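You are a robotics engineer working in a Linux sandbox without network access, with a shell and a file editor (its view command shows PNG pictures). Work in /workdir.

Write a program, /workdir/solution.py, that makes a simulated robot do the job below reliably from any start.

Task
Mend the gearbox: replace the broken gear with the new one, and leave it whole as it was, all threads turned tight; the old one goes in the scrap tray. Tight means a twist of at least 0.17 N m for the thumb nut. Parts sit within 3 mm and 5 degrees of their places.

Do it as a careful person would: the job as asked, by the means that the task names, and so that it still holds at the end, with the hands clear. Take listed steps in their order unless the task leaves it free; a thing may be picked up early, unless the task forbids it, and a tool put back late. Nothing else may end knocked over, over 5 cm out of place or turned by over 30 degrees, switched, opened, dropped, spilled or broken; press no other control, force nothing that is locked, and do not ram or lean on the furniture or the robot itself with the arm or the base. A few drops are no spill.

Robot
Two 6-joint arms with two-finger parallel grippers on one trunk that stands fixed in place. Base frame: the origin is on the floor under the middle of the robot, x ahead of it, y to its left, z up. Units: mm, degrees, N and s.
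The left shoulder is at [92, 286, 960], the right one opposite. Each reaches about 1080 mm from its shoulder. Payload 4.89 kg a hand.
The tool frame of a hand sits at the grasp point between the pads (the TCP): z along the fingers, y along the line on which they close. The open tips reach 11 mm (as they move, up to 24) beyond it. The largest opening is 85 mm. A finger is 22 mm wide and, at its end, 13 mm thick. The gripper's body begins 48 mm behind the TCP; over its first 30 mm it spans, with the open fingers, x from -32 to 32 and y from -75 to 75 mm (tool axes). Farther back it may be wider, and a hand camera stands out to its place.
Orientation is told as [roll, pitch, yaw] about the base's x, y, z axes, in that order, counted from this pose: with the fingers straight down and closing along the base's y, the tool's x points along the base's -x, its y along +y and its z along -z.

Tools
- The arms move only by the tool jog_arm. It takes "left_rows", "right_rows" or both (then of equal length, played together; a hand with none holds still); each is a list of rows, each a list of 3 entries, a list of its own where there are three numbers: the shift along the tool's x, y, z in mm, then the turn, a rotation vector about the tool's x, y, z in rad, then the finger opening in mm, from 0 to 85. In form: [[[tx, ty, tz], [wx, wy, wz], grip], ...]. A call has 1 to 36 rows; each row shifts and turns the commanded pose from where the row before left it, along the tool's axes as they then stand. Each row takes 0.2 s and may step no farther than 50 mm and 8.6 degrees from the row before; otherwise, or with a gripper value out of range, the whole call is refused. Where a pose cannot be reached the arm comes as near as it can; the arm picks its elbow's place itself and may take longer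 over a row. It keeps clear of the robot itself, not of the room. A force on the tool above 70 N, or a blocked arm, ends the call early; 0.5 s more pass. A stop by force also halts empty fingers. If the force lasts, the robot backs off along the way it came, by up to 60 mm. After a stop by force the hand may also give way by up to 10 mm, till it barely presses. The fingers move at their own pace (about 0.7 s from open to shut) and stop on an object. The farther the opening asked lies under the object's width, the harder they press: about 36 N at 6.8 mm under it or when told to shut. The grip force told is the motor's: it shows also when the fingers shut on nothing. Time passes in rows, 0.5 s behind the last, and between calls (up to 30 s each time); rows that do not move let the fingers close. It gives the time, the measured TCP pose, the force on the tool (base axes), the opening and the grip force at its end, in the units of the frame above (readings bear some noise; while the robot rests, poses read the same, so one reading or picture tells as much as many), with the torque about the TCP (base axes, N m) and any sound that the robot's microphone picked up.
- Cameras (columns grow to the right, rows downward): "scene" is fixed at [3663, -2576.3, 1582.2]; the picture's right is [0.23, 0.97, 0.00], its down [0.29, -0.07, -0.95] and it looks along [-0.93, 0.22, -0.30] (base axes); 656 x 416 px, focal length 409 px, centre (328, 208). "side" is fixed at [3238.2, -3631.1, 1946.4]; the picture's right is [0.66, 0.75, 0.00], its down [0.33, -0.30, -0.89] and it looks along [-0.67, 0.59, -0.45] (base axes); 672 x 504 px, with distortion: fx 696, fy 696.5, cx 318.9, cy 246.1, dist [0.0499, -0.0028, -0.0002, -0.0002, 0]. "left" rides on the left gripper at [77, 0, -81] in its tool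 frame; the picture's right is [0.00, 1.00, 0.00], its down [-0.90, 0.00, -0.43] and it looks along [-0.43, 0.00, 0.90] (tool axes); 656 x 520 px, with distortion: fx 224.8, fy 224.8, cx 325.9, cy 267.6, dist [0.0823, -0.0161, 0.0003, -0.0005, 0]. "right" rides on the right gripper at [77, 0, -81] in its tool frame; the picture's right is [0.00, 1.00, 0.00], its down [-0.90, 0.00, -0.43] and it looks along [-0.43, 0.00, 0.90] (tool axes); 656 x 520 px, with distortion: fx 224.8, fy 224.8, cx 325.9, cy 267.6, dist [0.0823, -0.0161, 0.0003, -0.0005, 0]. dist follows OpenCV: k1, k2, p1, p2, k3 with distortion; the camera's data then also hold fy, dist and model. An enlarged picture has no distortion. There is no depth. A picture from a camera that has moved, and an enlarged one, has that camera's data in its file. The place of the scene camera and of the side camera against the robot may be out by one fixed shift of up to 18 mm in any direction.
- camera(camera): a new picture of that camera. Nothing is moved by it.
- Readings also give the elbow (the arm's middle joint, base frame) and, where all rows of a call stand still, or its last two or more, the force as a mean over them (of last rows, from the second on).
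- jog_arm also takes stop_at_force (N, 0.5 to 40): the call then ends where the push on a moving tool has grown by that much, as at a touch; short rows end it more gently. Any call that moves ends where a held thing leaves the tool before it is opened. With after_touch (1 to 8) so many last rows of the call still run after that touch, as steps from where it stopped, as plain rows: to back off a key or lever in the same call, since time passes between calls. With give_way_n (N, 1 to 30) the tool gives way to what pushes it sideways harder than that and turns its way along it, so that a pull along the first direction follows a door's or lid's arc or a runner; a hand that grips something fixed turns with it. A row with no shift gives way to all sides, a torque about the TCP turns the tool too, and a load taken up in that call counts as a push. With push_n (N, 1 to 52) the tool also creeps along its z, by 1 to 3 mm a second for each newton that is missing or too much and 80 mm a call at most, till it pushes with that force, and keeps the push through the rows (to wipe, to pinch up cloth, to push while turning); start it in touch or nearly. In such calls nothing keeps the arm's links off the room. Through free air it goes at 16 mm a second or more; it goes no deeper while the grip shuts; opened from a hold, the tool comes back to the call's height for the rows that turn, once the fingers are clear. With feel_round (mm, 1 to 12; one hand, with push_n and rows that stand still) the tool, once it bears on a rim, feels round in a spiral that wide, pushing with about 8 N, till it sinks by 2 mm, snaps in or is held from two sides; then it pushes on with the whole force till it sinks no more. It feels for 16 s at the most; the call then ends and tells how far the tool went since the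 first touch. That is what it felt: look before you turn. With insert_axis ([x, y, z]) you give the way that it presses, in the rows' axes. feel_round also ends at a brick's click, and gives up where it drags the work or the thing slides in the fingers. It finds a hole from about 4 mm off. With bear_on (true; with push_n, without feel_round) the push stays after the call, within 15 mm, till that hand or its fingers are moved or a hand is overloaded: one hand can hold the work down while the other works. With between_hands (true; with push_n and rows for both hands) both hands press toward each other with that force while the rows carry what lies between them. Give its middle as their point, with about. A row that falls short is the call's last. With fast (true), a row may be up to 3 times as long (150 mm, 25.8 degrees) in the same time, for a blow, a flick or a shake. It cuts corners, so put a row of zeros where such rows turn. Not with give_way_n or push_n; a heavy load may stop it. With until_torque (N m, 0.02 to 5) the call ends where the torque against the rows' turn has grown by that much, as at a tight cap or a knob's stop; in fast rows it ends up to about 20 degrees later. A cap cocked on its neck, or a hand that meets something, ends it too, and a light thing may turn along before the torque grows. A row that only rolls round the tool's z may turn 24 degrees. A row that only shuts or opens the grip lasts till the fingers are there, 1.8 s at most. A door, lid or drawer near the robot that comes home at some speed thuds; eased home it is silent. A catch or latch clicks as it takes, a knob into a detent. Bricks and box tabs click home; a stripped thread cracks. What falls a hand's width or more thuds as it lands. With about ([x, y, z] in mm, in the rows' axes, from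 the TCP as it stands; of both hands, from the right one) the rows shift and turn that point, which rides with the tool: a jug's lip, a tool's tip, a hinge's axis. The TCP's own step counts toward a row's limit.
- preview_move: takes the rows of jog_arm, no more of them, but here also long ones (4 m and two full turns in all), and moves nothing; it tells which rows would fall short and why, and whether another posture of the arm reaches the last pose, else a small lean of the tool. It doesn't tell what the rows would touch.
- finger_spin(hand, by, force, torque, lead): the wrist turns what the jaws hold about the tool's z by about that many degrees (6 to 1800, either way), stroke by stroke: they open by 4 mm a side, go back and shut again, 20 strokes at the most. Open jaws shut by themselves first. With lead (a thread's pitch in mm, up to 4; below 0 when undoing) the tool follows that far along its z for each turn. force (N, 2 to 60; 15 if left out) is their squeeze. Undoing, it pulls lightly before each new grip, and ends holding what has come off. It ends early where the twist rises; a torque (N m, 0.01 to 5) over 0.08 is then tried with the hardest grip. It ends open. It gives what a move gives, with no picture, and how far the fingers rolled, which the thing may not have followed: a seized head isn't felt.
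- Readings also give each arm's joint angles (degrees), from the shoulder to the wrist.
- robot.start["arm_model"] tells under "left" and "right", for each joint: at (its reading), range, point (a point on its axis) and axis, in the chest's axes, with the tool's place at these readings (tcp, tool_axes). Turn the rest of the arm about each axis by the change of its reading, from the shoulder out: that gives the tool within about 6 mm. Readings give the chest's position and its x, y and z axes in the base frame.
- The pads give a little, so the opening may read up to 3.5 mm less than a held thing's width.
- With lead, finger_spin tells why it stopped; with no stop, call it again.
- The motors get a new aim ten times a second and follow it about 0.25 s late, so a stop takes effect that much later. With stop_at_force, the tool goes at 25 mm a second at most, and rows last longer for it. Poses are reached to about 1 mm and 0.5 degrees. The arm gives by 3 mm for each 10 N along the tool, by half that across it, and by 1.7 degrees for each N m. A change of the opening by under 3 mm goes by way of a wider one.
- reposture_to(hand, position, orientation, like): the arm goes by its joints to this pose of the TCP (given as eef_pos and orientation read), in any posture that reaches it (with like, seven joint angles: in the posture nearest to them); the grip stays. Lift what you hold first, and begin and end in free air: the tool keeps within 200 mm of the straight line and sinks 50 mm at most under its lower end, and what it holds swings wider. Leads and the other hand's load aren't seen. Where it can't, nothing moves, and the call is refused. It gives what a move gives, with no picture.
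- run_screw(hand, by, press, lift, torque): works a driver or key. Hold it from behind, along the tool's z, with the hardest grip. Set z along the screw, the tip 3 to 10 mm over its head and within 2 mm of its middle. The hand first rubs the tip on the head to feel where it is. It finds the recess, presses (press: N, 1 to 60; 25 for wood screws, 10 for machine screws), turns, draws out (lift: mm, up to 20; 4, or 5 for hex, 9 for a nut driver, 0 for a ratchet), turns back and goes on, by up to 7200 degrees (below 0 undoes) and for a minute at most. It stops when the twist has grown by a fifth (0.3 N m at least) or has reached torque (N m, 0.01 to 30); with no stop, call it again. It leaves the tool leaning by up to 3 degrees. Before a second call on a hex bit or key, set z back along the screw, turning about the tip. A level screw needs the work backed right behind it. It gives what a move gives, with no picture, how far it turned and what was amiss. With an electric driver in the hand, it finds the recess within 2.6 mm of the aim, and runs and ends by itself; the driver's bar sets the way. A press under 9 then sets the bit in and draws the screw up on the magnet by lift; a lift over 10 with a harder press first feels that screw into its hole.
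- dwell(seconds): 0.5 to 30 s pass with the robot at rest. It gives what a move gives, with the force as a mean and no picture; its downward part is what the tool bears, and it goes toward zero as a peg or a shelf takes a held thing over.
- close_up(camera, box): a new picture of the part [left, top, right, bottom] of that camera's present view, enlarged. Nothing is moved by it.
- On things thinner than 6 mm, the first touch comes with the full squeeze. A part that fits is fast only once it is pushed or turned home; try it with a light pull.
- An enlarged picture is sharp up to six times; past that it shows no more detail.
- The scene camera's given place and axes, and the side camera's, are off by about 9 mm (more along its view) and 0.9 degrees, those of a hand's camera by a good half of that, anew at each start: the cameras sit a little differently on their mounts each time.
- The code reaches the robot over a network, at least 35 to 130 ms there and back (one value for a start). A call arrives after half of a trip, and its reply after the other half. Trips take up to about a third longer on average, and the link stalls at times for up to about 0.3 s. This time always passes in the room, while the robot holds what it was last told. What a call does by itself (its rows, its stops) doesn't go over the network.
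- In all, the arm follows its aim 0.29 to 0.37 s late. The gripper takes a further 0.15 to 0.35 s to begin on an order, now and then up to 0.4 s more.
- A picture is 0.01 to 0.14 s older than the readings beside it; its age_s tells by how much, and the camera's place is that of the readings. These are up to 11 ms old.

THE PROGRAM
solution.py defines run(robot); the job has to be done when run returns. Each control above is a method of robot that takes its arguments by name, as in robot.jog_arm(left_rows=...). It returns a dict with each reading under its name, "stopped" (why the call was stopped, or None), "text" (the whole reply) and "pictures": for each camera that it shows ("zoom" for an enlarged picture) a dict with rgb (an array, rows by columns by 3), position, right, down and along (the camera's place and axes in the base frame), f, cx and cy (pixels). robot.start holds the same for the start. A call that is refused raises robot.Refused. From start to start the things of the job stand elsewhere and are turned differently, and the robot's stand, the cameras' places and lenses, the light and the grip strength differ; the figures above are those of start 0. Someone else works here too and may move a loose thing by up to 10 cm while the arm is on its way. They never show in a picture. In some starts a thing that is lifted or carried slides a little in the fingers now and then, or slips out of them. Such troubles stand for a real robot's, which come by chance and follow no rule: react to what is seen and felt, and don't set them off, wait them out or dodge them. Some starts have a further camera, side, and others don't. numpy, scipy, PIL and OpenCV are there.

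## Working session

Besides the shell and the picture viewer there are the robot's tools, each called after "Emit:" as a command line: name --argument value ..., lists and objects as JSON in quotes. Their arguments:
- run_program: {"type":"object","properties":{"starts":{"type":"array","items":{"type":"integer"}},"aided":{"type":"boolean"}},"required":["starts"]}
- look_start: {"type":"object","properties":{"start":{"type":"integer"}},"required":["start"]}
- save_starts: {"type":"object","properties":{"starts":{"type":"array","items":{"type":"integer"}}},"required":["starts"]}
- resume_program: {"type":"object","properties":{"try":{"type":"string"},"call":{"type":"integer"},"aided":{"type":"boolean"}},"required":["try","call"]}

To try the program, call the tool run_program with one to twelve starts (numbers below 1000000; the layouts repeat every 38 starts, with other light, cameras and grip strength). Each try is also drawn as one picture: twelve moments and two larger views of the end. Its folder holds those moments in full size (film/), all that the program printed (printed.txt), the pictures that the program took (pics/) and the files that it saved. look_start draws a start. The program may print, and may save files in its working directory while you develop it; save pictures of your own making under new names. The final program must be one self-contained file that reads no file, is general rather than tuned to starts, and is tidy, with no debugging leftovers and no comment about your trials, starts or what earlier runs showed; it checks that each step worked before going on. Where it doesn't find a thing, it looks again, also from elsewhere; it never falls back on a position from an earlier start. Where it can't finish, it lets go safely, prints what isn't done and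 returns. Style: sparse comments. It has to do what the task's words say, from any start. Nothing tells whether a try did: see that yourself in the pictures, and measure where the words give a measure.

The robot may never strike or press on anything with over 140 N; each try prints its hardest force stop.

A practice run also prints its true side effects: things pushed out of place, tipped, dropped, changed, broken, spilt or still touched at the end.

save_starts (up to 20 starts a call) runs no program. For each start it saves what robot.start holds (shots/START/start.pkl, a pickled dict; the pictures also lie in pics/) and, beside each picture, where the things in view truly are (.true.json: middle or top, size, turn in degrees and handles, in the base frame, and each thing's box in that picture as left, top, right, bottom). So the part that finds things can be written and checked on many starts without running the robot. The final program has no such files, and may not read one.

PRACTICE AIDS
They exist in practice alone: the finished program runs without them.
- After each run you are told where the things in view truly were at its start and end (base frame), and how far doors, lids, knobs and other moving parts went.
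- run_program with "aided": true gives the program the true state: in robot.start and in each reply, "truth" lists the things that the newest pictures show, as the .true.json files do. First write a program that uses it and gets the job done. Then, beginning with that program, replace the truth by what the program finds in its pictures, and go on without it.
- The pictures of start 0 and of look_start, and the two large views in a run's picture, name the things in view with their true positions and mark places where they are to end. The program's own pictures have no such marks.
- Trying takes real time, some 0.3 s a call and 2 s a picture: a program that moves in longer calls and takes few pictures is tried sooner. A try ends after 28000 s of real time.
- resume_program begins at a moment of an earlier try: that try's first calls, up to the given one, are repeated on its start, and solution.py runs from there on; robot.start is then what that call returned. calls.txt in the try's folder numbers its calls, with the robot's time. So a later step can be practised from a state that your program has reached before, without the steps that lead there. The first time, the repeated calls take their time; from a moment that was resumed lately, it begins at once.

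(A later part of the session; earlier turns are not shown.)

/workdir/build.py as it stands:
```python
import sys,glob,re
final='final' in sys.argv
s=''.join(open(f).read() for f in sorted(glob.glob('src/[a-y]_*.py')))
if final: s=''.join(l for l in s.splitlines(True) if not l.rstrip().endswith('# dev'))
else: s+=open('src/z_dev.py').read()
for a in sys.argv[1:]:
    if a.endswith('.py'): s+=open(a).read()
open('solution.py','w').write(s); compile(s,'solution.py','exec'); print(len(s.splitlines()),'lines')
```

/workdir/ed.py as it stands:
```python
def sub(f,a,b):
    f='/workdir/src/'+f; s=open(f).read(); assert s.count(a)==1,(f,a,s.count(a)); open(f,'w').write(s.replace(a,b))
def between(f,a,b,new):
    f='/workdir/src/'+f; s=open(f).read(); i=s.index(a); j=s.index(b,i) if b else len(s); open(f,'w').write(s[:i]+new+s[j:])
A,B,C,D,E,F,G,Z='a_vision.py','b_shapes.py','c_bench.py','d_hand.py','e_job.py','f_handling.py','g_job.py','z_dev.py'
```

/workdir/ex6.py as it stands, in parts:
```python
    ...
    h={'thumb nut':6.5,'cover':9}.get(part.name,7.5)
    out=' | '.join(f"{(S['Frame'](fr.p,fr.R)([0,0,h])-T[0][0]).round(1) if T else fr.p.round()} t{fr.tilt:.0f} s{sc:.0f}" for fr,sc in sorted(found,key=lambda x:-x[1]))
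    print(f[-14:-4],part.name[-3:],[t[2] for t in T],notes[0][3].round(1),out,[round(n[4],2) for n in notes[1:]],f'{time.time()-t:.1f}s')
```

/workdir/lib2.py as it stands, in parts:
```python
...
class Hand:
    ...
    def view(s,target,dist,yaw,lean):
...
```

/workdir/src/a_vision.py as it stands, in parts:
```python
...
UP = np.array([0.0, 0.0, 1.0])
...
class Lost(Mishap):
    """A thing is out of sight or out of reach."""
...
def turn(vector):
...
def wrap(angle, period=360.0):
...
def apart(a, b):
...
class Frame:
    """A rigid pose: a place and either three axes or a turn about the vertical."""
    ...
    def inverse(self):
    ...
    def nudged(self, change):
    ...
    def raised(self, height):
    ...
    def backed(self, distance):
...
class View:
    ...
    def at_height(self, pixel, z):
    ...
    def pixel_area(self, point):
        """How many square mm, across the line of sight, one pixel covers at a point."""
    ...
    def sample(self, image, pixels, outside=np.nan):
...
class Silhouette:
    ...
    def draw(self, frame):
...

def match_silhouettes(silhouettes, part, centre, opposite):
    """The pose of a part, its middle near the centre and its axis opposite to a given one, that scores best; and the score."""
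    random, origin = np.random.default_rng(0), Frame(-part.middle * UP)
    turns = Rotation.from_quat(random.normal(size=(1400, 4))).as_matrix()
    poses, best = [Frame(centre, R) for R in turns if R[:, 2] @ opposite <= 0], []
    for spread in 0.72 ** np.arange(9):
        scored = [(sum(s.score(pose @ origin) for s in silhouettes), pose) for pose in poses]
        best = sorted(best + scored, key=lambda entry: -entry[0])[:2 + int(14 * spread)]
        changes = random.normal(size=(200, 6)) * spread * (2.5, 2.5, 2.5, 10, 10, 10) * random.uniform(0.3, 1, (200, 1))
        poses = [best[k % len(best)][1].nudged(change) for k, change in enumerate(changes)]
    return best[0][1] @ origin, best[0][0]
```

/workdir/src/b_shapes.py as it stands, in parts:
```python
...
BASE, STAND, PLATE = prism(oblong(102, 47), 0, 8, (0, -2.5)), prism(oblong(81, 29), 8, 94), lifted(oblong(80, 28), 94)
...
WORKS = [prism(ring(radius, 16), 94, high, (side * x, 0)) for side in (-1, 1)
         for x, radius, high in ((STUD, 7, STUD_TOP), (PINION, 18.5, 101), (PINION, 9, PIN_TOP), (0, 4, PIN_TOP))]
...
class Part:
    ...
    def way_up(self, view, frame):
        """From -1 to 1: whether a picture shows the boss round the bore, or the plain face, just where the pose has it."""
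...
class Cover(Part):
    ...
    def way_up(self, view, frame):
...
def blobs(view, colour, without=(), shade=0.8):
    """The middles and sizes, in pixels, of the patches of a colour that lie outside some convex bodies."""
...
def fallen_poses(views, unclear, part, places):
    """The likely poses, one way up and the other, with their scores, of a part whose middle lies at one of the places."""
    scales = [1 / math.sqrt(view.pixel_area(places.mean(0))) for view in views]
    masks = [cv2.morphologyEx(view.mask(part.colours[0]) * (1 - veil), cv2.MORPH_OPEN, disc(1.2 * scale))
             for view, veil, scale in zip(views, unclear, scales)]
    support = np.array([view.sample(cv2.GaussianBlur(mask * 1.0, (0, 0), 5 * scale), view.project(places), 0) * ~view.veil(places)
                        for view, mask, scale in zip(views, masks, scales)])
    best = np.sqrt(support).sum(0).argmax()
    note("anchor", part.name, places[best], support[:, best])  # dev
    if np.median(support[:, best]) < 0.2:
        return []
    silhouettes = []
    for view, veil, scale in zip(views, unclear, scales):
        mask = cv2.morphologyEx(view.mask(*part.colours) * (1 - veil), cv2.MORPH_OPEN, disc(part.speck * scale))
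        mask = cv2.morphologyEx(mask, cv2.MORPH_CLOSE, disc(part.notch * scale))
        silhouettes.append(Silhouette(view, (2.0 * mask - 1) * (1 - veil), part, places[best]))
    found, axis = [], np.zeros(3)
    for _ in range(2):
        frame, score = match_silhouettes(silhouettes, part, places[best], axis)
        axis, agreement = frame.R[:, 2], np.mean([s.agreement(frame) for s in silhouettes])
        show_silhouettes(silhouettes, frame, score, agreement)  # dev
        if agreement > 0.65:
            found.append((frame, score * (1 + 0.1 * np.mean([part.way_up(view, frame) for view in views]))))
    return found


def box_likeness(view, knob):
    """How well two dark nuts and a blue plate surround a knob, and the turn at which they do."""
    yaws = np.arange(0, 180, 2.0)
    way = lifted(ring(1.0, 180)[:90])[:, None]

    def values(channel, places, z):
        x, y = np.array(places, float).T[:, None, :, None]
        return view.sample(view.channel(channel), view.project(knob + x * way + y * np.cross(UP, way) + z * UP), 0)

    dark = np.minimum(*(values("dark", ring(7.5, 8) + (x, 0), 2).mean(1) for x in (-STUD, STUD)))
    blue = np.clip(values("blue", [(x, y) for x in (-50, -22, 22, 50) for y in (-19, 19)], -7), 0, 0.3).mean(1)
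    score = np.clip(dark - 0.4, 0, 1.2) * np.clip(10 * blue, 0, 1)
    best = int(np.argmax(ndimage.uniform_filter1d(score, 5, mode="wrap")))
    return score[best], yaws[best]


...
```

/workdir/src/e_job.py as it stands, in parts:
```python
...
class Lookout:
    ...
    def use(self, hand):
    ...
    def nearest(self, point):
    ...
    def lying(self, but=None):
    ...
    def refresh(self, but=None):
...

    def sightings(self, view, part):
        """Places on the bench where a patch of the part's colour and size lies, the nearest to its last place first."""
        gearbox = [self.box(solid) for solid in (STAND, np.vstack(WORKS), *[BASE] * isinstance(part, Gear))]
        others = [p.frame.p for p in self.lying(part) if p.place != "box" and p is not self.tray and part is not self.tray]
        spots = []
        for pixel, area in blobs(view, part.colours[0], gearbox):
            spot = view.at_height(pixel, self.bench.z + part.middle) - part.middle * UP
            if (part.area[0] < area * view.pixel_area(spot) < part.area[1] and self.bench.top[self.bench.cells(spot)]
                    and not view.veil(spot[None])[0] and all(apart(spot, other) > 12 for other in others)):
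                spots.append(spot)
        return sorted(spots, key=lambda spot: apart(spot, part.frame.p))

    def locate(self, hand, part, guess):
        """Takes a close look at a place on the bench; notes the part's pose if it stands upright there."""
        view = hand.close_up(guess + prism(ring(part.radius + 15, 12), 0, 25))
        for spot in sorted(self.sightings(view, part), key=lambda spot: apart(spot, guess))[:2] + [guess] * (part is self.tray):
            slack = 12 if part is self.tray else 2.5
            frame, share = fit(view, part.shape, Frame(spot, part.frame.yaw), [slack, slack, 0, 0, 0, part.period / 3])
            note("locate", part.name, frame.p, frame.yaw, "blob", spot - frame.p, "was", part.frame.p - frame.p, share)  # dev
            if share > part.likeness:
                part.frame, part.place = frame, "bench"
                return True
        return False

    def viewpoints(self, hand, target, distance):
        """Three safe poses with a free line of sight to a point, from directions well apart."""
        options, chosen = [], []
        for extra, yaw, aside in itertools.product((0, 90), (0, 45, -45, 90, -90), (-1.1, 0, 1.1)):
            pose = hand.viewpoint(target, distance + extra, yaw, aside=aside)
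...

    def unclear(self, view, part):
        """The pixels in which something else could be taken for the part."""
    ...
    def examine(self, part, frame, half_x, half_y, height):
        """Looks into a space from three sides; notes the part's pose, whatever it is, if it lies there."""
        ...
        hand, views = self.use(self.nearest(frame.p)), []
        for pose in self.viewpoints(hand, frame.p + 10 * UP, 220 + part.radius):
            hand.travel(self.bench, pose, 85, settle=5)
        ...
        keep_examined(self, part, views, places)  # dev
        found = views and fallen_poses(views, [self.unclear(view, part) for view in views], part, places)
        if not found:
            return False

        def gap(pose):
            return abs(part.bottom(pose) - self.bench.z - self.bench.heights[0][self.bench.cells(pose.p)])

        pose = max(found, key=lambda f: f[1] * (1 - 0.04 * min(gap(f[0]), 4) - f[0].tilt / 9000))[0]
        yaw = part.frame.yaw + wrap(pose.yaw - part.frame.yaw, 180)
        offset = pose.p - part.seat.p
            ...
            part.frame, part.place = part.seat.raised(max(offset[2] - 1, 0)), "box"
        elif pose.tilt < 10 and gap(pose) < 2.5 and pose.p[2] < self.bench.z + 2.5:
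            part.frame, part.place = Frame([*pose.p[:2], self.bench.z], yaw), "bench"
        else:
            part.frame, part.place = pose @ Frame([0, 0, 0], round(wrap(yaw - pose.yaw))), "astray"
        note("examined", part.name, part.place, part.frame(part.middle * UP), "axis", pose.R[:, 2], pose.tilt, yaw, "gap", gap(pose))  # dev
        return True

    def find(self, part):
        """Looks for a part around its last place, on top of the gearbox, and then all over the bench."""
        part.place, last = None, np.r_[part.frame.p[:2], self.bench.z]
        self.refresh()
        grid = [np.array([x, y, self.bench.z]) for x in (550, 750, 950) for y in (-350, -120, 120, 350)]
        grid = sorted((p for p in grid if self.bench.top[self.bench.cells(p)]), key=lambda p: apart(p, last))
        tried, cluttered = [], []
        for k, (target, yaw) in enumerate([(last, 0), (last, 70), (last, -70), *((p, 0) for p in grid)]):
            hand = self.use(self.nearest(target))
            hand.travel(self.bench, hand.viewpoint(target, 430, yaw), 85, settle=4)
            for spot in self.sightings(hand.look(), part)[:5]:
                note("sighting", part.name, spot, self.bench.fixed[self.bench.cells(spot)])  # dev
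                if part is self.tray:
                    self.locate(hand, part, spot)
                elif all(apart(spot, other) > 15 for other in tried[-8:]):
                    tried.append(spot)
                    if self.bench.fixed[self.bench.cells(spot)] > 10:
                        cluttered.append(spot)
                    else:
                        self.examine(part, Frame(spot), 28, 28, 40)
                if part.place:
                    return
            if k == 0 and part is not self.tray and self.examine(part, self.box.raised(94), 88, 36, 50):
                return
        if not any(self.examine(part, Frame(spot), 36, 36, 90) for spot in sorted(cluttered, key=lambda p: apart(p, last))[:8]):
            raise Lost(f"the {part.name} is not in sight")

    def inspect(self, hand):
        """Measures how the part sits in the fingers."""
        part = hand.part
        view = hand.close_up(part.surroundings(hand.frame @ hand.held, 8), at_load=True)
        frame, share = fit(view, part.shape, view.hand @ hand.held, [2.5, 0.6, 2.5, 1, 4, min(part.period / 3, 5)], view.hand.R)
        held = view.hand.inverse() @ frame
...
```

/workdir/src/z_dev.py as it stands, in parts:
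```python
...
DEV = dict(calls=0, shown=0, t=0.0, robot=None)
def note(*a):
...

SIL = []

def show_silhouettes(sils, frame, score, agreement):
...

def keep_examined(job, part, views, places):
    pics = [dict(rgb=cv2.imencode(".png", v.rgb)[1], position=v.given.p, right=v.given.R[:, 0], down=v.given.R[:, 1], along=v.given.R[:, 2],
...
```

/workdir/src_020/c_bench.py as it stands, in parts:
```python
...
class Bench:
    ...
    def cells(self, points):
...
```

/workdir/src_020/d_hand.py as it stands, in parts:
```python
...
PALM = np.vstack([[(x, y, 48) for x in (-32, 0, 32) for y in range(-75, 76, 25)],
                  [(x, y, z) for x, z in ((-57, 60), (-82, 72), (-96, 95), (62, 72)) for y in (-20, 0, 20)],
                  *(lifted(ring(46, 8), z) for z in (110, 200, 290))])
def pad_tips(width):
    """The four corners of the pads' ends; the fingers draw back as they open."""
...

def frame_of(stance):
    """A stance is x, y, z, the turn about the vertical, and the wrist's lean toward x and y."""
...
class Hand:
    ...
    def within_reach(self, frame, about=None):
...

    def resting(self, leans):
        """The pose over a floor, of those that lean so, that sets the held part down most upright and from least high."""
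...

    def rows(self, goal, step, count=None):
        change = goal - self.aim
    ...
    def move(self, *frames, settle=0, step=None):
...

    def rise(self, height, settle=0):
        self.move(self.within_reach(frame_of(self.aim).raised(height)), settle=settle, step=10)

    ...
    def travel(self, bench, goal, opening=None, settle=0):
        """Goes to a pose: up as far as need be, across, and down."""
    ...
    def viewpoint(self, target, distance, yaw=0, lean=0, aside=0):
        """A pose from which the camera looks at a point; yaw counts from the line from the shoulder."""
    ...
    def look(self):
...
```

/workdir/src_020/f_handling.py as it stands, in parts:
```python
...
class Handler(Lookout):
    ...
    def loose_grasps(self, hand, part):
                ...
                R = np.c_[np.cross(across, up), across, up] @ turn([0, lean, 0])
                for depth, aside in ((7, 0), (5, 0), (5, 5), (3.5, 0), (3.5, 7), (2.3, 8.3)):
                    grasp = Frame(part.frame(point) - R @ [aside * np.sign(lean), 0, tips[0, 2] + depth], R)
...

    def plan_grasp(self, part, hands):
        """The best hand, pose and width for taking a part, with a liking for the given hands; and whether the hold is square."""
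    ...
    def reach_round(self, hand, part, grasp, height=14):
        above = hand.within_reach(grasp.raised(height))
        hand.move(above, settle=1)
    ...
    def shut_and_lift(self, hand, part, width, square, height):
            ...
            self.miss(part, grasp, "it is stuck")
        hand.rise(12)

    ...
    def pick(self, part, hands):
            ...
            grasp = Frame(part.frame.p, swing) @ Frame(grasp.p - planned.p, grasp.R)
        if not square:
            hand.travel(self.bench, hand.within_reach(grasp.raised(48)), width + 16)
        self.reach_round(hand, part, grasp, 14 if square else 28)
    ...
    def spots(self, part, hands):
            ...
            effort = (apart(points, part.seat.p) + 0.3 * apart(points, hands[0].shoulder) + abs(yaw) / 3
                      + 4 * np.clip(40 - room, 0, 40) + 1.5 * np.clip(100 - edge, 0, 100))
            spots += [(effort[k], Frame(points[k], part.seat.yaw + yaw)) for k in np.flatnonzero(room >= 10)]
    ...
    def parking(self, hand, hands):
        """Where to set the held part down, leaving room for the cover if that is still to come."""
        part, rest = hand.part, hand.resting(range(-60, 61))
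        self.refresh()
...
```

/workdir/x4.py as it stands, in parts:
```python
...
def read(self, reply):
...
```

```bash
cd /workdir && python - <<'EOF'
from ed import *
between(A,'def match_silhouettes',None,'''def match_silhouettes(silhouettes, part, centre):
    """The few poses of a part, its middle near the centre and their axes well apart, that score best; with the scores."""
    random, origin = np.random.default_rng(0), Frame(-part.middle * UP)
    poses, best = [Frame(centre, R) for R in Rotation.from_quat(random.normal(size=(1400, 4))).as_matrix()], []
    for spread in 0.78 ** np.arange(12):
        scored, best = best + [(pose, sum(s.score(pose @ origin) for s in silhouettes)) for pose in poses], []
        for pose, score in sorted(scored, key=lambda entry: -entry[1]):
            if len(best) < 4 + 16 * spread and all(pose.R[:, 2] @ other.R[:, 2] < 0.85 for other, _ in best):
                best.append((pose, score))
        changes = random.normal(size=(400, 6)) * spread * (2.5, 2.5, 2.5, 10, 10, 10) * random.uniform(0.3, 1, (400, 1))
        poses = [best[k % len(best)][0].nudged(change) for k, change in enumerate(changes)]
    return [(pose @ origin, score) for pose, score in best]
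''')
between(B,'    found, axis = [], np.zeros(3)','def box_likeness','''    found = [(frame, score * (1 + 0.1 * np.mean([part.way_up(view, frame) for view in views])))
             for frame, score in match_silhouettes(silhouettes, part, places[best])]
    show_silhouettes(silhouettes, found)  # dev
    return [(frame, score) for frame, score in found if np.mean([s.agreement(frame) for s in silhouettes]) > 0.65]


''')
sub(B,'The likely poses, one way up and the other, with','The likely poses, with')
between(Z,'SIL = []','def keep_examined','''def show_silhouettes(sils, found):
    rows = []
    for frame, score in sorted(found, key=lambda f: -f[1])[:2]:
        tiles, agreement = [], float(np.mean([s.agreement(frame) for s in sils]))
        for s in sils:
            im = np.stack([s.view.sample(s.view.rgb[..., c].astype(np.float32), s.spots, 0).reshape(s.SIZE, -1) for c in (2, 1, 0)], -1)
            im = (255 * (im / 255) ** 0.7).astype(np.uint8)
            vt = np.repeat((127 + 100 * s.votes).astype(np.uint8)[..., None], 3, -1)
            cs, _ = cv2.findContours(s.draw(frame), cv2.RETR_EXTERNAL, cv2.CHAIN_APPROX_NONE)
            for t in (im, vt):
                t = np.ascontiguousarray(t); cv2.drawContours(t, cs, -1, (0, 255, 0) if t is im else (0, 0, 255), 1); tiles.append(t)
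        im = np.hstack(tiles)
        cv2.putText(im, f"{frame.tilt:.0f} {score:.0f} {agreement:.2f}", (3, 12), 0, 0.45, (0, 255, 255), 1)
        note("silhouette", frame.p, frame.tilt, score, agreement)
        rows.append(im)
    cv2.imwrite(f"sil_{DEV['calls']:03d}.jpg", np.vstack(rows))


''')
EOF
sed -i 's/sorted(found,key=lambda x:-x\[1\]))/sorted(found,key=lambda x:-x[1])[:2])/' ex6.py
python ex6.py runs/020*/exam_*.pkl | grep ' t[0-9]' | cut -c1-140
```

```text
4/exam_060 nut [180] [0.9 0.9 0.9] [-0.3 -0.3  0.1] t178 s7876 | [-2.4 -0.4 -2.2] t88 s6597 [0.98, 0.88] 3.6s
4/exam_080 nut [90] [0.9 0.9 0.9] [-0.4 -0.1 -1.1] t92 s6537 | [-0.9 -0.4 -0.2] t120 s5972 [0.9, 0.83] 3.1s
4/exam_110 nut [0] [0.9 0.9 0.9] [-0.1 -0.5 -1.2] t2 s7973 | [-1.2 -0.1  1.5] t136 s7472 [0.94, 0.9] 3.2s
4/exam_131 nut [0] [0.9 0.9 0.9] [-0.2 -0.6 -0.4] t4 s7170 | [-1.  -1.6  2.8] t136 s6795 [0.93, 0.92] 3.2s
4/exam_177 nut [0] [0.9 0.9 0.9] [-0.1 -0.6 -0.6] t1 s7247 | [-1.3 -1.6  3.2] t138 s6814 [0.94, 0.92] 3.2s
8/exam_059 nut [0] [0.9 0.9 0.9] [-0.5  0.9 -2.6] t5 s7864 | [-1.1  1.8  1.1] t144 s7429 [0.96, 0.93] 3.7s
8/exam_081 nut [0] [0.9 0.9 0.9] [-1.3  0.7 -1.9] t6 s8126 | [-2.5  1.5  1. ] t136 s7695 [0.97, 0.93] 3.6s
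8/exam_115 nut [90] [0.9 0.9 0.9] [-1.1  0.9 -1.3] t87 s6538 | [-2.7  3.  -0.8] t118 s5976 [0.93, 0.87] 3.2s
8/exam_136 nut [0] [0.9 0.9 0.9] [-0.8  0.2 -2.2] t6 s7931 | [-0.2  2.1  0.3] t114 s7053 [0.96, 0.82] 3.1s
8/exam_167 nut [90] [0.9 0.9 0.8] [-0.3  1.9 -1.3] t97 s6501 | [-1.   3.  -1.4] t92 s5625 [0.93, 0.8] 3.3s
8/exam_188 nut [0] [0.9 0.9 0.9] [-1.   0.5 -2.2] t5 s7834 | [-0.2  2.5  0.8] t121 s7041 [0.97, 0.84] 3.2s
8/exam_210 nut [90] [0.6 0.9 0.9] [-0.1  0.7 -1.5] t91 s5621 | [-1.9 -1.7 -2.3] t87 s4853 [0.83, 0.83] 3.1s
8/exam_231 nut [180] [0.9 0.9 0.9] [-0.4  1.7 -0.4] t178 s7935 | [-1.3  2.2 -0.3] t148 s7568 [0.98, 0.95] 2.7s
8/exam_270 nut [90] [0.9 0.8 0.8] [-0.9  0.7 -2. ] t94 s6335 | [-1.9 -0.1 -1.3] t107 s5846 [0.93, 0.85] 3.3s
8/exam_300 nut [180] [0.9 0.9 0.9] [-0.5  1.3 -0.5] t179 s7882 | [-1.7  2.3 -1. ] t135 s7530 [0.97, 0.93] 3.7s
8/exam_337 nut [90] [0.9 0.6 0.8] [-0.9  0.7 -1.7] t94 s5482 | [ 1.1 -0.3 -1.4] t83 s4812 [0.85, 0.79] 3.1s
8/exam_359 nut [0] [0.9 0.9 0.9] [-1.1  0.5 -1.9] t9 s7844 | [-0.6  2.8  0.6] t115 s7062 [0.95, 0.84] 4.0s
8/exam_512 nut [] [0.7 0.7 0.7] [1127.  -17.  769.] t174 s3262 | [1119.  -16.  757.] t64 s3238 [0.96, 0.96] 3.2s
9/exam_056 nut [10] [0.9 0.9 0.8] [ 0.6  0.9 -1.3] t6 s7474 | [ 0.5 -0.3 -1. ] t37 s7152 [0.83, 0.82] 3.7s
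9/exam_103 nut [] [0.8 0.8 0.8] [1114.    2.  766.] t52 s2912 | [1123.    2.  777.] t141 s2866 [0.77, 0.76] 2.5s
```

```bash
cd /workdir && python - <<'EOF'
from ed import *
between(E,'    def sightings(','    def locate(','''    def sightings(self, view, part):
        """Places on the bench where a patch of the part's colour and size lies, the nearest to its last place first."""
        gearbox = [self.box(solid) for solid in (STAND, np.vstack(WORKS), *[BASE] * isinstance(part, Gear))]
        known = [p.frame.p for p in self.lying(part) if p.place != "box" and p is not self.tray and part is not self.tray]
        spots = []
        for pixel, area in sum((blobs(view, part.colours[0], gearbox, shade) for shade in (0.9, 0.55, 1.15)), []):
            spot = view.at_height(pixel, self.bench.z + part.middle) - part.middle * UP
            if (part.area[0] < area * view.pixel_area(spot) < part.area[1] and self.bench.top[self.bench.cells(spot)]
                    and not view.veil(spot[None])[0] and all(apart(spot, other) > 12 for other in known + spots)
                    and apart(spot, self.nearest(spot).shoulder) < 1060):
                spots.append(spot)
        return sorted(spots, key=lambda spot: apart(spot, part.frame.p))

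''')
sub(E,'(-1.1, 0, 1.1)','(-0.9, 0, 0.9)')
sub(E,'220 + part.radius):','200 + max(half_x, part.radius)):')
between(E,'        def gap(pose):','        yaw = part.frame.yaw','''        def sunk(pose):
            return max(self.bench.z - part.bottom(pose), 0)

        pose = max(found, key=lambda f: f[1] * (1 - 0.03 * np.clip(sunk(f[0]) - 2.5, 0, 6) - f[0].tilt / 9000))[0]
''')
sub(E,'elif pose.tilt < 10 and gap(pose) < 2.5 and pose.p[2] < self.bench.z + 2.5:','elif pose.tilt < 15 and pose.p[2] < self.bench.z + 2:')
sub(E,'= pose @ Frame([0, 0, 0], round(wrap(yaw - pose.yaw))), "astray"','= pose.raised(sunk(pose)) @ Frame([0, 0, 0], round(wrap(yaw - pose.yaw))), "astray"')
sub(E,'"gap", gap(pose))','"sunk", sunk(pose))')
sub(E,'''        found = views and fallen_poses(views, [self.unclear(view, part) for view in views], part, places)
        if not found:
            return False

''','''        found = views and fallen_poses(views, [self.unclear(view, part) for view in views], part, places)
        if not found:
            return False

''')
between(E,'    def find(self, part):','    def inspect(','''    def find(self, part):
        """Looks for a part around its last place, on and beside the gearbox, and then all over the bench."""
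        part.place, last = None, np.r_[part.frame.p[:2], self.bench.z]
        self.refresh()
        grid = [np.array([x, y, self.bench.z]) for x in (550, 750, 950) for y in (-350, -120, 120, 350)]
        grid = sorted((p for p in grid if self.bench.top[self.bench.cells(p)]), key=lambda p: apart(p, last))
        beside = [(self.box @ Frame([x, y, 0]), half_x, half_y, 36) for side in (-1, 1)
                  for x, y, half_x, half_y in ((105 * side, 0, 24, 60), (0, 52 * side, 88, 24))]
        spaces = {0: [(self.box.raised(94), 88, 36, 50)], 3: sorted(beside, key=lambda space: apart(space[0].p, last))}
        tried, cluttered = [], []
        for k, (target, yaw) in enumerate([(last, 0), (last, 70), (last, -70), *((p, 0) for p in grid)]):
            hand = self.use(self.nearest(target))
            hand.travel(self.bench, hand.viewpoint(target, 430, yaw), 85, settle=4)
            for spot in self.sightings(hand.look(), part)[:5]:
                height = self.bench.fixed[self.bench.cells(spot)]
                note("sighting", part.name, spot, height)  # dev
                if part is self.tray:
                    self.locate(hand, part, spot)
                elif height < 120 and all(apart(spot, other) > 15 for other in tried[-8:]):
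                    tried.append(spot)
                    if height > 10:
                        cluttered.append(spot)
                    else:
                        self.examine(part, Frame(spot), 28, 28, 40)
                if part.place:
                    return
            if part is not self.tray and any(self.examine(part, *space) for space in spaces.get(k, [])):
                return
        if not any(self.examine(part, Frame(spot), 36, 36, 90) for spot in sorted(cluttered, key=lambda p: apart(p, last))[:8]):
            raise Lost(f"the {part.name} is not in sight")

''')
# hands
between(D,'    def resting(self','    def rows(','''    def resting(self, leans=range(-60, 61)):
        """The pose over a floor, of those that lean so, from which the held part is best let go."""
        _, pose, floor = release(self.part, self.held, self.width, leans)
        load = pose @ self.held
        return Frame([*load(self.part.middle * UP)[:2], floor], load.yaw).inverse() @ pose

''')
sub(D,'def frame_of(stance):','''def release(part, held, width, leans):
    """The lean that sets a held part down upright, or failing that on edge, and from least high.

    Gives its drawback, the hand's pose, and the level of the floor under it.
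    """
    turns = turn(np.outer(leans, (0, 1, 0)))
    bottom, tips, palm = ((turns[:, 2] @ points.T).min(1) for points in (held(part.hull), pad_tips(width), PALM))
    floor = np.min([bottom, tips - 0.5, palm - 7], 0)
    tilt = np.degrees(np.arccos(np.clip(turns[:, 2] @ held.R[:, 2], -1, 1)))
    drawback = np.where(tilt < part.rights_itself, tilt, 90 + 2 * np.abs(tilt - 90)) + 5 * (bottom - floor)
    best = drawback.argmin()
    return drawback[best], Frame([0, 0, 0], turns[best]), floor[best]


def frame_of(stance):''')
sub(D,'''    def rise(self, height, settle=0):
        self.move(self.within_reach(frame_of(self.aim).raised(height)), settle=settle, step=10)''','''    def draw_back(self, distance, settle=0):
        self.move(self.within_reach(frame_of(self.aim).backed(distance)), settle=settle, step=10)''')
between(F,'                for depth, aside in','    def plan_grasp','''                for aside in (-8, -4, 0, 4, 8):
                    grasps = [(depth, Frame(part.frame(point) - R @ [aside, 0, tips[0, 2] + depth], R)) for depth in (7, 5, 3.5, 2.3)]
                    grasps = [(depth, grasp) for depth, grasp in grasps if abs(across[2]) < 0.7
                              and grasp(tips)[:, 2].min() > floor + 1 and part.frame.inverse()(grasp(tips))[:, 2].min() > level]
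                    for depth, grasp in grasps[::2]:
                        held = grasp.inverse() @ part.frame
                        if held(part.hull)[:, 2].max() < 42:
                            righting = 0 if part is self.old else 4 * release(part, held, width, range(-60, 61, 3))[0]
                            yield 400 + 2 * (grasp.tilt + width + abs(aside)) + 150 * abs(across[2]) - 10 * depth + righting, grasp, width

''')
sub(F,'above = hand.within_reach(grasp.raised(height))','above = hand.within_reach(grasp.backed(height))')
sub(F,'        hand.rise(12)','        hand.draw_back(12 if square else 35)')
sub(F,'''        if not square:
            hand.travel(self.bench, hand.within_reach(grasp.raised(48)), width + 16)''','''        if not square:
            hand.travel(self.bench, hand.within_reach(grasp.backed(60)), width + 16)''')
sub(F,'1.5 * np.clip(100 - edge, 0, 100)','1.2 * np.clip(160 - edge, 0, 160)')
import re
for f in (E,F,G):
    s=open('src/'+f).read(); s=s.replace('.rise(','.draw_back(').replace('resting(range(-60, 61))','resting()'); open('src/'+f,'w').write(s)
EOF
grep -n "draw_back" src/*.py | cut -c1-120; python build.py x4.py
```

```text
src/d_hand.py:179:    def draw_back(self, distance, settle=0):
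src/e_job.py:48:            hand.draw_back(60)
src/e_job.py:209:        hand.draw_back(50, settle=4)
src/f_handling.py:99:        hand.draw_back(12 if square else 35)
src/f_handling.py:208:                return hand.draw_back(35)
src/f_handling.py:210:            hand.draw_back(40)
src/g_job.py:41:                hand.draw_back(60, settle=3)
src/g_job.py:104:                hand.draw_back(35)
1726 lines
```

```bash
cd /workdir && python - <<'EOF'
from ed import *
sub(E,'                    if height > 10:','                    if height > 10 and apart(spot, self.box.p) > 120:')
EOF
python build.py x4.py
```

```text
1726 lines
```

Emit:
run_program --starts '[4,8,9]' --aided true

```text
start 4: the program ran to its end; ended at 1065 s after 342 calls; force stops 0; side effects: none; picture: runs/021_start4/film.png
truly, at the start (base frame, mm): small gear middle [840.0, -14.0, 842.0], turned -72.0 degrees; small gear middle [840.0, -87.0, 842.0], turned -72.0 degrees; new gear middle [846.0, -198.0, 747.0], turned -118.0 degrees; gear cover middle [840.0, -50.0, 860.0], turned -90.0 degrees; thumb nut middle [840.0, 18.0, 862.0], turned -90.0 degrees; thumb nut middle [840.0, -118.0, 862.0], turned -90.0 degrees; broken gear middle [840.0, -50.0, 842.0], turned -90.0 degrees; scrap top [903.0, 176.0, 744.0], turned -82.0 degrees; orange ball middle [838.0, -432.0, 765.0], turned 179.0 degrees; ball dish middle [838.0, -432.0, 749.0], turned -84.0 degrees
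truly, at the end (base frame, mm): small gear middle [840.0, -14.0, 842.0], turned -73.0 degrees; small gear middle [840.0, -87.0, 842.0], turned -72.0 degrees; new gear middle [840.0, -51.0, 842.0], turned 13.0 degrees; gear cover middle [840.0, -50.0, 860.0], turned -90.0 degrees; thumb nut middle [773.0, 127.0, 746.0], turned -79.0 degrees; thumb nut middle [759.0, -199.0, 746.0], turned -82.0 degrees; broken gear middle [903.0, 177.0, 751.0], turned 172.0 degrees; scrap top [903.0, 176.0, 744.0], turned -82.0 degrees
Not done: fitting the cover; tightening the first thumb nut; tightening the second thumb nut

start 8: the program ran to its end; ended at 830 s after 277 calls; force stops 0; side effects: gb nut0 on the floor; picture: runs/021_start8/film.png
truly, at the start (base frame, mm): small gear middle [790.0, -64.0, 842.0], turned -72.0 degrees; small gear middle [790.0, -137.0, 842.0], turned -72.0 degrees; new gear middle [684.0, -88.0, 747.0], turned -96.0 degrees; gear cover middle [790.0, -100.0, 860.0], turned -90.0 degrees; thumb nut middle [790.0, -32.0, 862.0], turned -90.0 degrees; thumb nut middle [790.0, -168.0, 862.0], turned -90.0 degrees; broken gear middle [790.0, -100.0, 842.0], turned -90.0 degrees; scrap top [843.0, 65.0, 744.0], turned -106.0 degrees; orange ball middle [797.0, -298.0, 765.0], turned -153.0 degrees; ball dish middle [797.0, -298.0, 749.0], turned -56.0 degrees
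truly, at the end (base frame, mm): small gear middle [790.0, -64.0, 842.0], turned -72.0 degrees; small gear middle [790.0, -137.0, 842.0], turned -72.0 degrees; new gear middle [684.0, -88.0, 747.0], turned -96.0 degrees; gear cover middle [790.0, -100.0, 860.0], turned -90.0 degrees; thumb nut middle [342.0, 435.0, 12.0], turned 151.0 degrees; thumb nut middle [790.0, -168.0, 862.0], turned -90.0 degrees; broken gear middle [790.0, -100.0, 842.0], turned -90.0 degrees; scrap top [844.0, 65.0, 744.0], turned -106.0 degrees
Not done: taking off the first thumb nut; taking off the second thumb nut; taking off the cover; putting the broken gear in the scrap tray; fitting the new gear; fitting the cover; tightening the first thumb nut; tightening the second thumb nut

start 9: the program ran to its end; ended at 1274 s after 422 calls; force stops 0; side effects: gb broken was dropped, not set down; picture: runs/021_start9/film.png
truly, at the start (base frame, mm): small gear middle [840.0, 137.0, 842.0], turned -72.0 degrees; small gear middle [840.0, 63.0, 842.0], turned -72.0 degrees; new gear middle [755.0, -141.0, 747.0], turned -125.0 degrees; gear cover middle [840.0, 100.0, 860.0], turned -90.0 degrees; thumb nut middle [840.0, 168.0, 862.0], turned -90.0 degrees; thumb nut middle [840.0, 32.0, 862.0], turned -90.0 degrees; broken gear middle [840.0, 100.0, 842.0], turned -90.0 degrees; scrap top [944.0, 395.0, 744.0], turned -82.0 degrees
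truly, at the end (base frame, mm): small gear middle [840.0, 136.0, 842.0], turned -75.0 degrees; small gear middle [840.0, 63.0, 842.0], turned -69.0 degrees; new gear middle [840.0, 100.0, 842.0], turned 14.0 degrees; gear cover middle [840.0, 100.0, 860.0], turned -90.0 degrees; thumb nut middle [803.0, 279.0, 746.0], turned -112.0 degrees; thumb nut middle [715.0, -71.0, 746.0], turned -53.0 degrees; broken gear middle [945.0, 396.0, 751.0], turned -119.0 degrees; scrap top [944.0, 395.0, 744.0], turned -82.0 degrees
Not done: fitting the cover; tightening the first thumb nut; tightening the second thumb nut
```

```bash
cd /workdir; for s in 4 9; do echo "== $s"; python lr.py 021_start$s 0 9999 MISHAP,===,examined,parking,Traceback | cut -c1-170 | head -60; done; python lr.py 021_start8 0 70 MISHAP,===,examined,parking,sighting
```

```text
== 4
[37] === STEP 0 
[46] parking thumb nut [774.9 120. 766.2 -0.1 0. 0. ] 396.2 tilt 0.3 fall 0.0 
[50] MISHAP DROP thumb nut at [775.0 119.7 772.9] 
[60] examined thumb nut bench [773.02 126.63 748.12] axis [-0.04 -0.02 1. ] 2.72 -46.56 sunk 1.79  TRUE 773, 127, 746 t0
[60] === STEP 1 
[70] parking thumb nut [ 790.0 -255.0 766.2 29.8 0. 0. ] 376.8 tilt 0.4 fall -0.0 
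[71] MISHAP DROP thumb nut at [ 819.2 -174.8 876.2 ] 
[81] examined thumb nut astray [ 723.6 -172.22 751.92] axis [-0.19 0.98 -0.01] 90.78 192.08 sunk 1.22  TRUE 724, -174, 752 t90
[87] parking thumb nut [ 759.2 -205.8 764.8 -94.4 -4.6 -59.8] 385.9 tilt 18.7 fall 0.0 
[101] examined thumb nut bench [ 760.32 -198.55 748.12] axis [-0.08 -0.05 1. ] 5.49 161.63 sunk 2.30  TRUE 759, -199, 746 t0
[101] === STEP 2 
[107] parking cover [730.7 -59.9 769.3 -0.3 0. 0. ] 461.1 tilt 0.4 fall -0.0 
[111] MISHAP DROP cover at [730.2 -59.6 773.2] 
[121] examined cover bench [731.1 -60.82 751.22] axis [0.02 0.01 1. ] 1.37 -91.07 sunk 1.79  TRUE 731, -60, 749 t0
[121] === STEP 3 
[128] MISHAP DROP broken gear at [842.6 -40.3 892.5] 
[138] examined broken gear astray [751.99 -77.59 749.81] axis [ 0.21 -0.06 0.97] 12.85 -126.76 sunk 2.13  TRUE 751, -78, 751 t0
[156] === STEP 4 
[169] MISHAP DROP new gear at [839.9 -50.0 858.3] 
[179] examined new gear astray [839.8 -52.05 838.08] axis [-0.05 -0.23 0.97] 13.61 76.41 sunk 0  TRUE 840, -51, 842 t0
[185] parking new gear [ 819.2 -279.7 773.8 98.3 -1.8 12.8] 472.2 tilt 0.3 fall 0.0 
[199] examined new gear bench [ 818.66 -281.28 744.72] axis [0. 0.03 1. ] 1.54 170.49 sunk 0.89  TRUE 819, -281, 747 t0
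[216] === STEP 5 
[224] MISHAP DROP cover at [840.8 -50.4 880.5] 
[283] MISHAP the cover is not in sight 
[341] MISHAP the cover is not in sight 
== 9
[36] === STEP 0 
[45] parking thumb nut [804.9 270.1 765.7 -60.1 0. 0. ] 340.1 tilt 0.4 fall -0.0 
[46] MISHAP DROP thumb nut at [830.8 195.9 881.6 ] 
[56] examined thumb nut astray [828.89 238.74 745.17] axis [-0.11 0.02 -0.99] 173.77 86.41 sunk 1.83  TRUE 828, 238, 746 t180
[62] parking thumb nut [795.6 286.6 765.4 119.5 -17.7 31.3] 359.0 tilt 90.6 fall 1.0 
[76] examined thumb nut astray [804.55 272.55 751.42] axis [ 0.43 -0.9 -0.03] 91.84 -148.99 sunk 0.99  TRUE 804, 273, 752 t90
[82] parking thumb nut [803.2 281.2 761.9 99.1 -9.2 57.2] 351.9 tilt 33.7 fall 0.0 
[96] examined thumb nut bench [803.53 280.31 747.7 ] axis [-0. 0.03 1. ] 1.97 194.27 sunk 1.83  TRUE 803, 279, 746 t0
[96] === STEP 1 
[105] parking thumb nut [789.8 -59.9 765.7 29.8 0. 0. ] 386.2 tilt 0.7 fall -0.0 
[106] MISHAP DROP thumb nut at [790.1 -59.6 814. ] 
[117] examined thumb nut bench [716. -69.33 747.7 ] axis [-0.07 -0.11 0.99] 7.50 99.71 sunk 2.18  TRUE 715, -71, 746 t0
[117] === STEP 2 
[124] parking cover [729.8 120.0 768.9 0.1 0. 0. ] 455.0 tilt 0.1 fall 0.0 
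[128] MISHAP DROP cover at [730.0 118.9 752.3] 
[138] examined cover astray [730.6 120.24 753.51] axis [0.08 0.01 1. ] 4.86 -90.46 sunk 0.03  TRUE 730, 120, 749 t0
[144] parking cover [729.2 119.9 768.8 6.1 -4.9 -0.5] 460.2 tilt 0.3 fall -0.0 
[158] examined cover bench [729.88 120.12 750.8 ] axis [0.05 0. 1. ] 2.65 -89.91 sunk 0.66  TRUE 730, 119, 749 t0
[158] === STEP 3 
[165] MISHAP DROP broken gear at [943.1 395.0 861.3 ] 
[235] examined broken gear astray [946.81 394.66 751.23] axis [ 0.02 -0.31 0.95] 17.80 -63.79 sunk 5.01  TRUE 945, 396, 751 t0
[238] === STEP 4 
[248] MISHAP DROP new gear at [840.1 100.7 864.4] 
[258] examined new gear astray [839.5 102.23 839.85] axis [-0.14 0.35 0.93] 22.31 -138.64 sunk 0  TRUE 840, 100, 842 t0
[264] parking new gear [924.7 251.1 773.6 -93.8 -1.4 -20.9] 453.8 tilt 0.5 fall 0.0 
[278] examined new gear bench [925.47 249.25 744.3 ] axis [0.02 0.02 1. ] 1.93 -224.65 sunk 2.39  TRUE 925, 249, 747 t0
[294] === STEP 5 
[304] MISHAP DROP cover at [839.7 101.5 875.0] 
[363] MISHAP the cover is not in sight 
[421] MISHAP the cover is not in sight 
[36] sighting scrap tray [842.8 65.8 739.3] 90.0 
[37] === STEP 0 
[47] parking thumb nut [715. 59.9 765.7 -0.0 0. 0. ] 417.7 tilt 0.3 fall 0.0 
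[48] MISHAP DROP thumb nut at [767.7 -5.8 934. ] 
[50] sighting thumb nut [802.5 7.3 739.3] 0.0 
[57] sighting thumb nut [1050.3 -156.5 739.3] 229.5 
[57] sighting thumb nut [1053.2 -264.8 739.3] 93.0 
[66] sighting thumb nut [843.3 -3.4 739.3] 0.0 
```

```bash
cd /workdir && ls runs/021_start{4,9}/sil_* | tr '\n' ' '; python mont.py v/a.png 1 1.0 runs/021_start4/sil_{138,179}.jpg runs/021_start9/sil_{235,258,138}.jpg; python lr.py 021_start4 224 260 anchor,silh,sighting;  python lr.py 021_start9 165 235 anchor,silh,sighting
```

```text
runs/021_start4/sil_060.jpg runs/021_start4/sil_081.jpg runs/021_start4/sil_101.jpg runs/021_start4/sil_121.jpg runs/021_start4/sil_138.jpg runs/021_start4/sil_179.jpg runs/021_start4/sil_199.jpg runs/021_start9/sil_056.jpg runs/021_start9/sil_076.jpg runs/021_start9/sil_096.jpg runs/021_start9/sil_117.jpg runs/021_start9/sil_138.jpg runs/021_start9/sil_158.jpg runs/021_start9/sil_235.jpg runs/021_start9/sil_258.jpg runs/021_start9/sil_278.jpg [234] anchor cover [831.58 -42.69 878.72] [0. 0.37 0. ]  TRUE 840, -50, 860 t0
[246] anchor cover [867.78 37.21 744.72] [0. 0. 0.]  TRUE 840, -50, 860 t0
[252] anchor cover [763.78 37.48 744.72] [0. 0. 0.]  TRUE 840, -50, 860 t0
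[259] anchor cover [779.89 78.44 744.72] [0. 0. 0.]  TRUE 840, -50, 860 t0
[169] sighting broken gear [947.2 396.6 739.3 ] 80.0 
[169] sighting broken gear [937.5 459.2 739.3 ] 0.0 
[175] anchor broken gear [941.57 435.24 772.3 ] [0.75 0. 0. ]  TRUE 945, 396, 751 t0
[181] anchor broken gear [860.18 12.58 882.3 ] [0. 0.09 0. ]  TRUE 945, 396, 751 t0
[183] sighting broken gear [946.2 397.0 739.3 ] 80.0 
[185] sighting broken gear [947.4 396.7 739.3 ] 80.0 
[185] sighting broken gear [944.6 458.9 739.3 ] 0.0 
[187] sighting broken gear [946.6 396.9 739.3 ] 80.0 
[193] anchor broken gear [900.63 229.49 772.3 ] [0. 0. 0.]  TRUE 945, 396, 751 t0
[199] anchor broken gear [868.54 188.56 768.3 ] [0. 0. 0.]  TRUE 945, 396, 751 t0
[205] anchor broken gear [812.18 12.67 744.3 ] [0. 0. 0.]  TRUE 945, 396, 751 t0
[212] anchor broken gear [900.11 -24.51 764.3 ] [0. 0. 0.]  TRUE 945, 396, 751 t0
[215] sighting broken gear [949.6 395.8 739.3 ] 80.0 
[215] sighting broken gear [ 848.6 -270.0 739.3 ] 70.0 
[217] sighting broken gear [947.2 398.2 739.3 ] 80.0 
[217] sighting broken gear [942.5 338.2 739.3 ] 80.0 
[219] sighting broken gear [944.0 390.7 739.3 ] 80.0 
[222] sighting broken gear [946.7 399.3 739.3 ] 80.0 
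[222] sighting broken gear [942.0 339.9 739.3 ] 90.0 
[224] sighting broken gear [ 846.5 -276.9 739.3 ] 60.0 
[228] sighting broken gear [ 849.2 -278.7 739.3 ] 60.0 
[235] anchor broken gear [939.21 388.65 748.3 ] [0.7 0.84 0.7 ]  TRUE 945, 396, 751 t0
[235] silhouette [946.73 396.19 741.46] 17.80 8470.14 0.83 
[235] silhouette [947.64 393.35 746.31] 108.69 8093.49 0.80 
```

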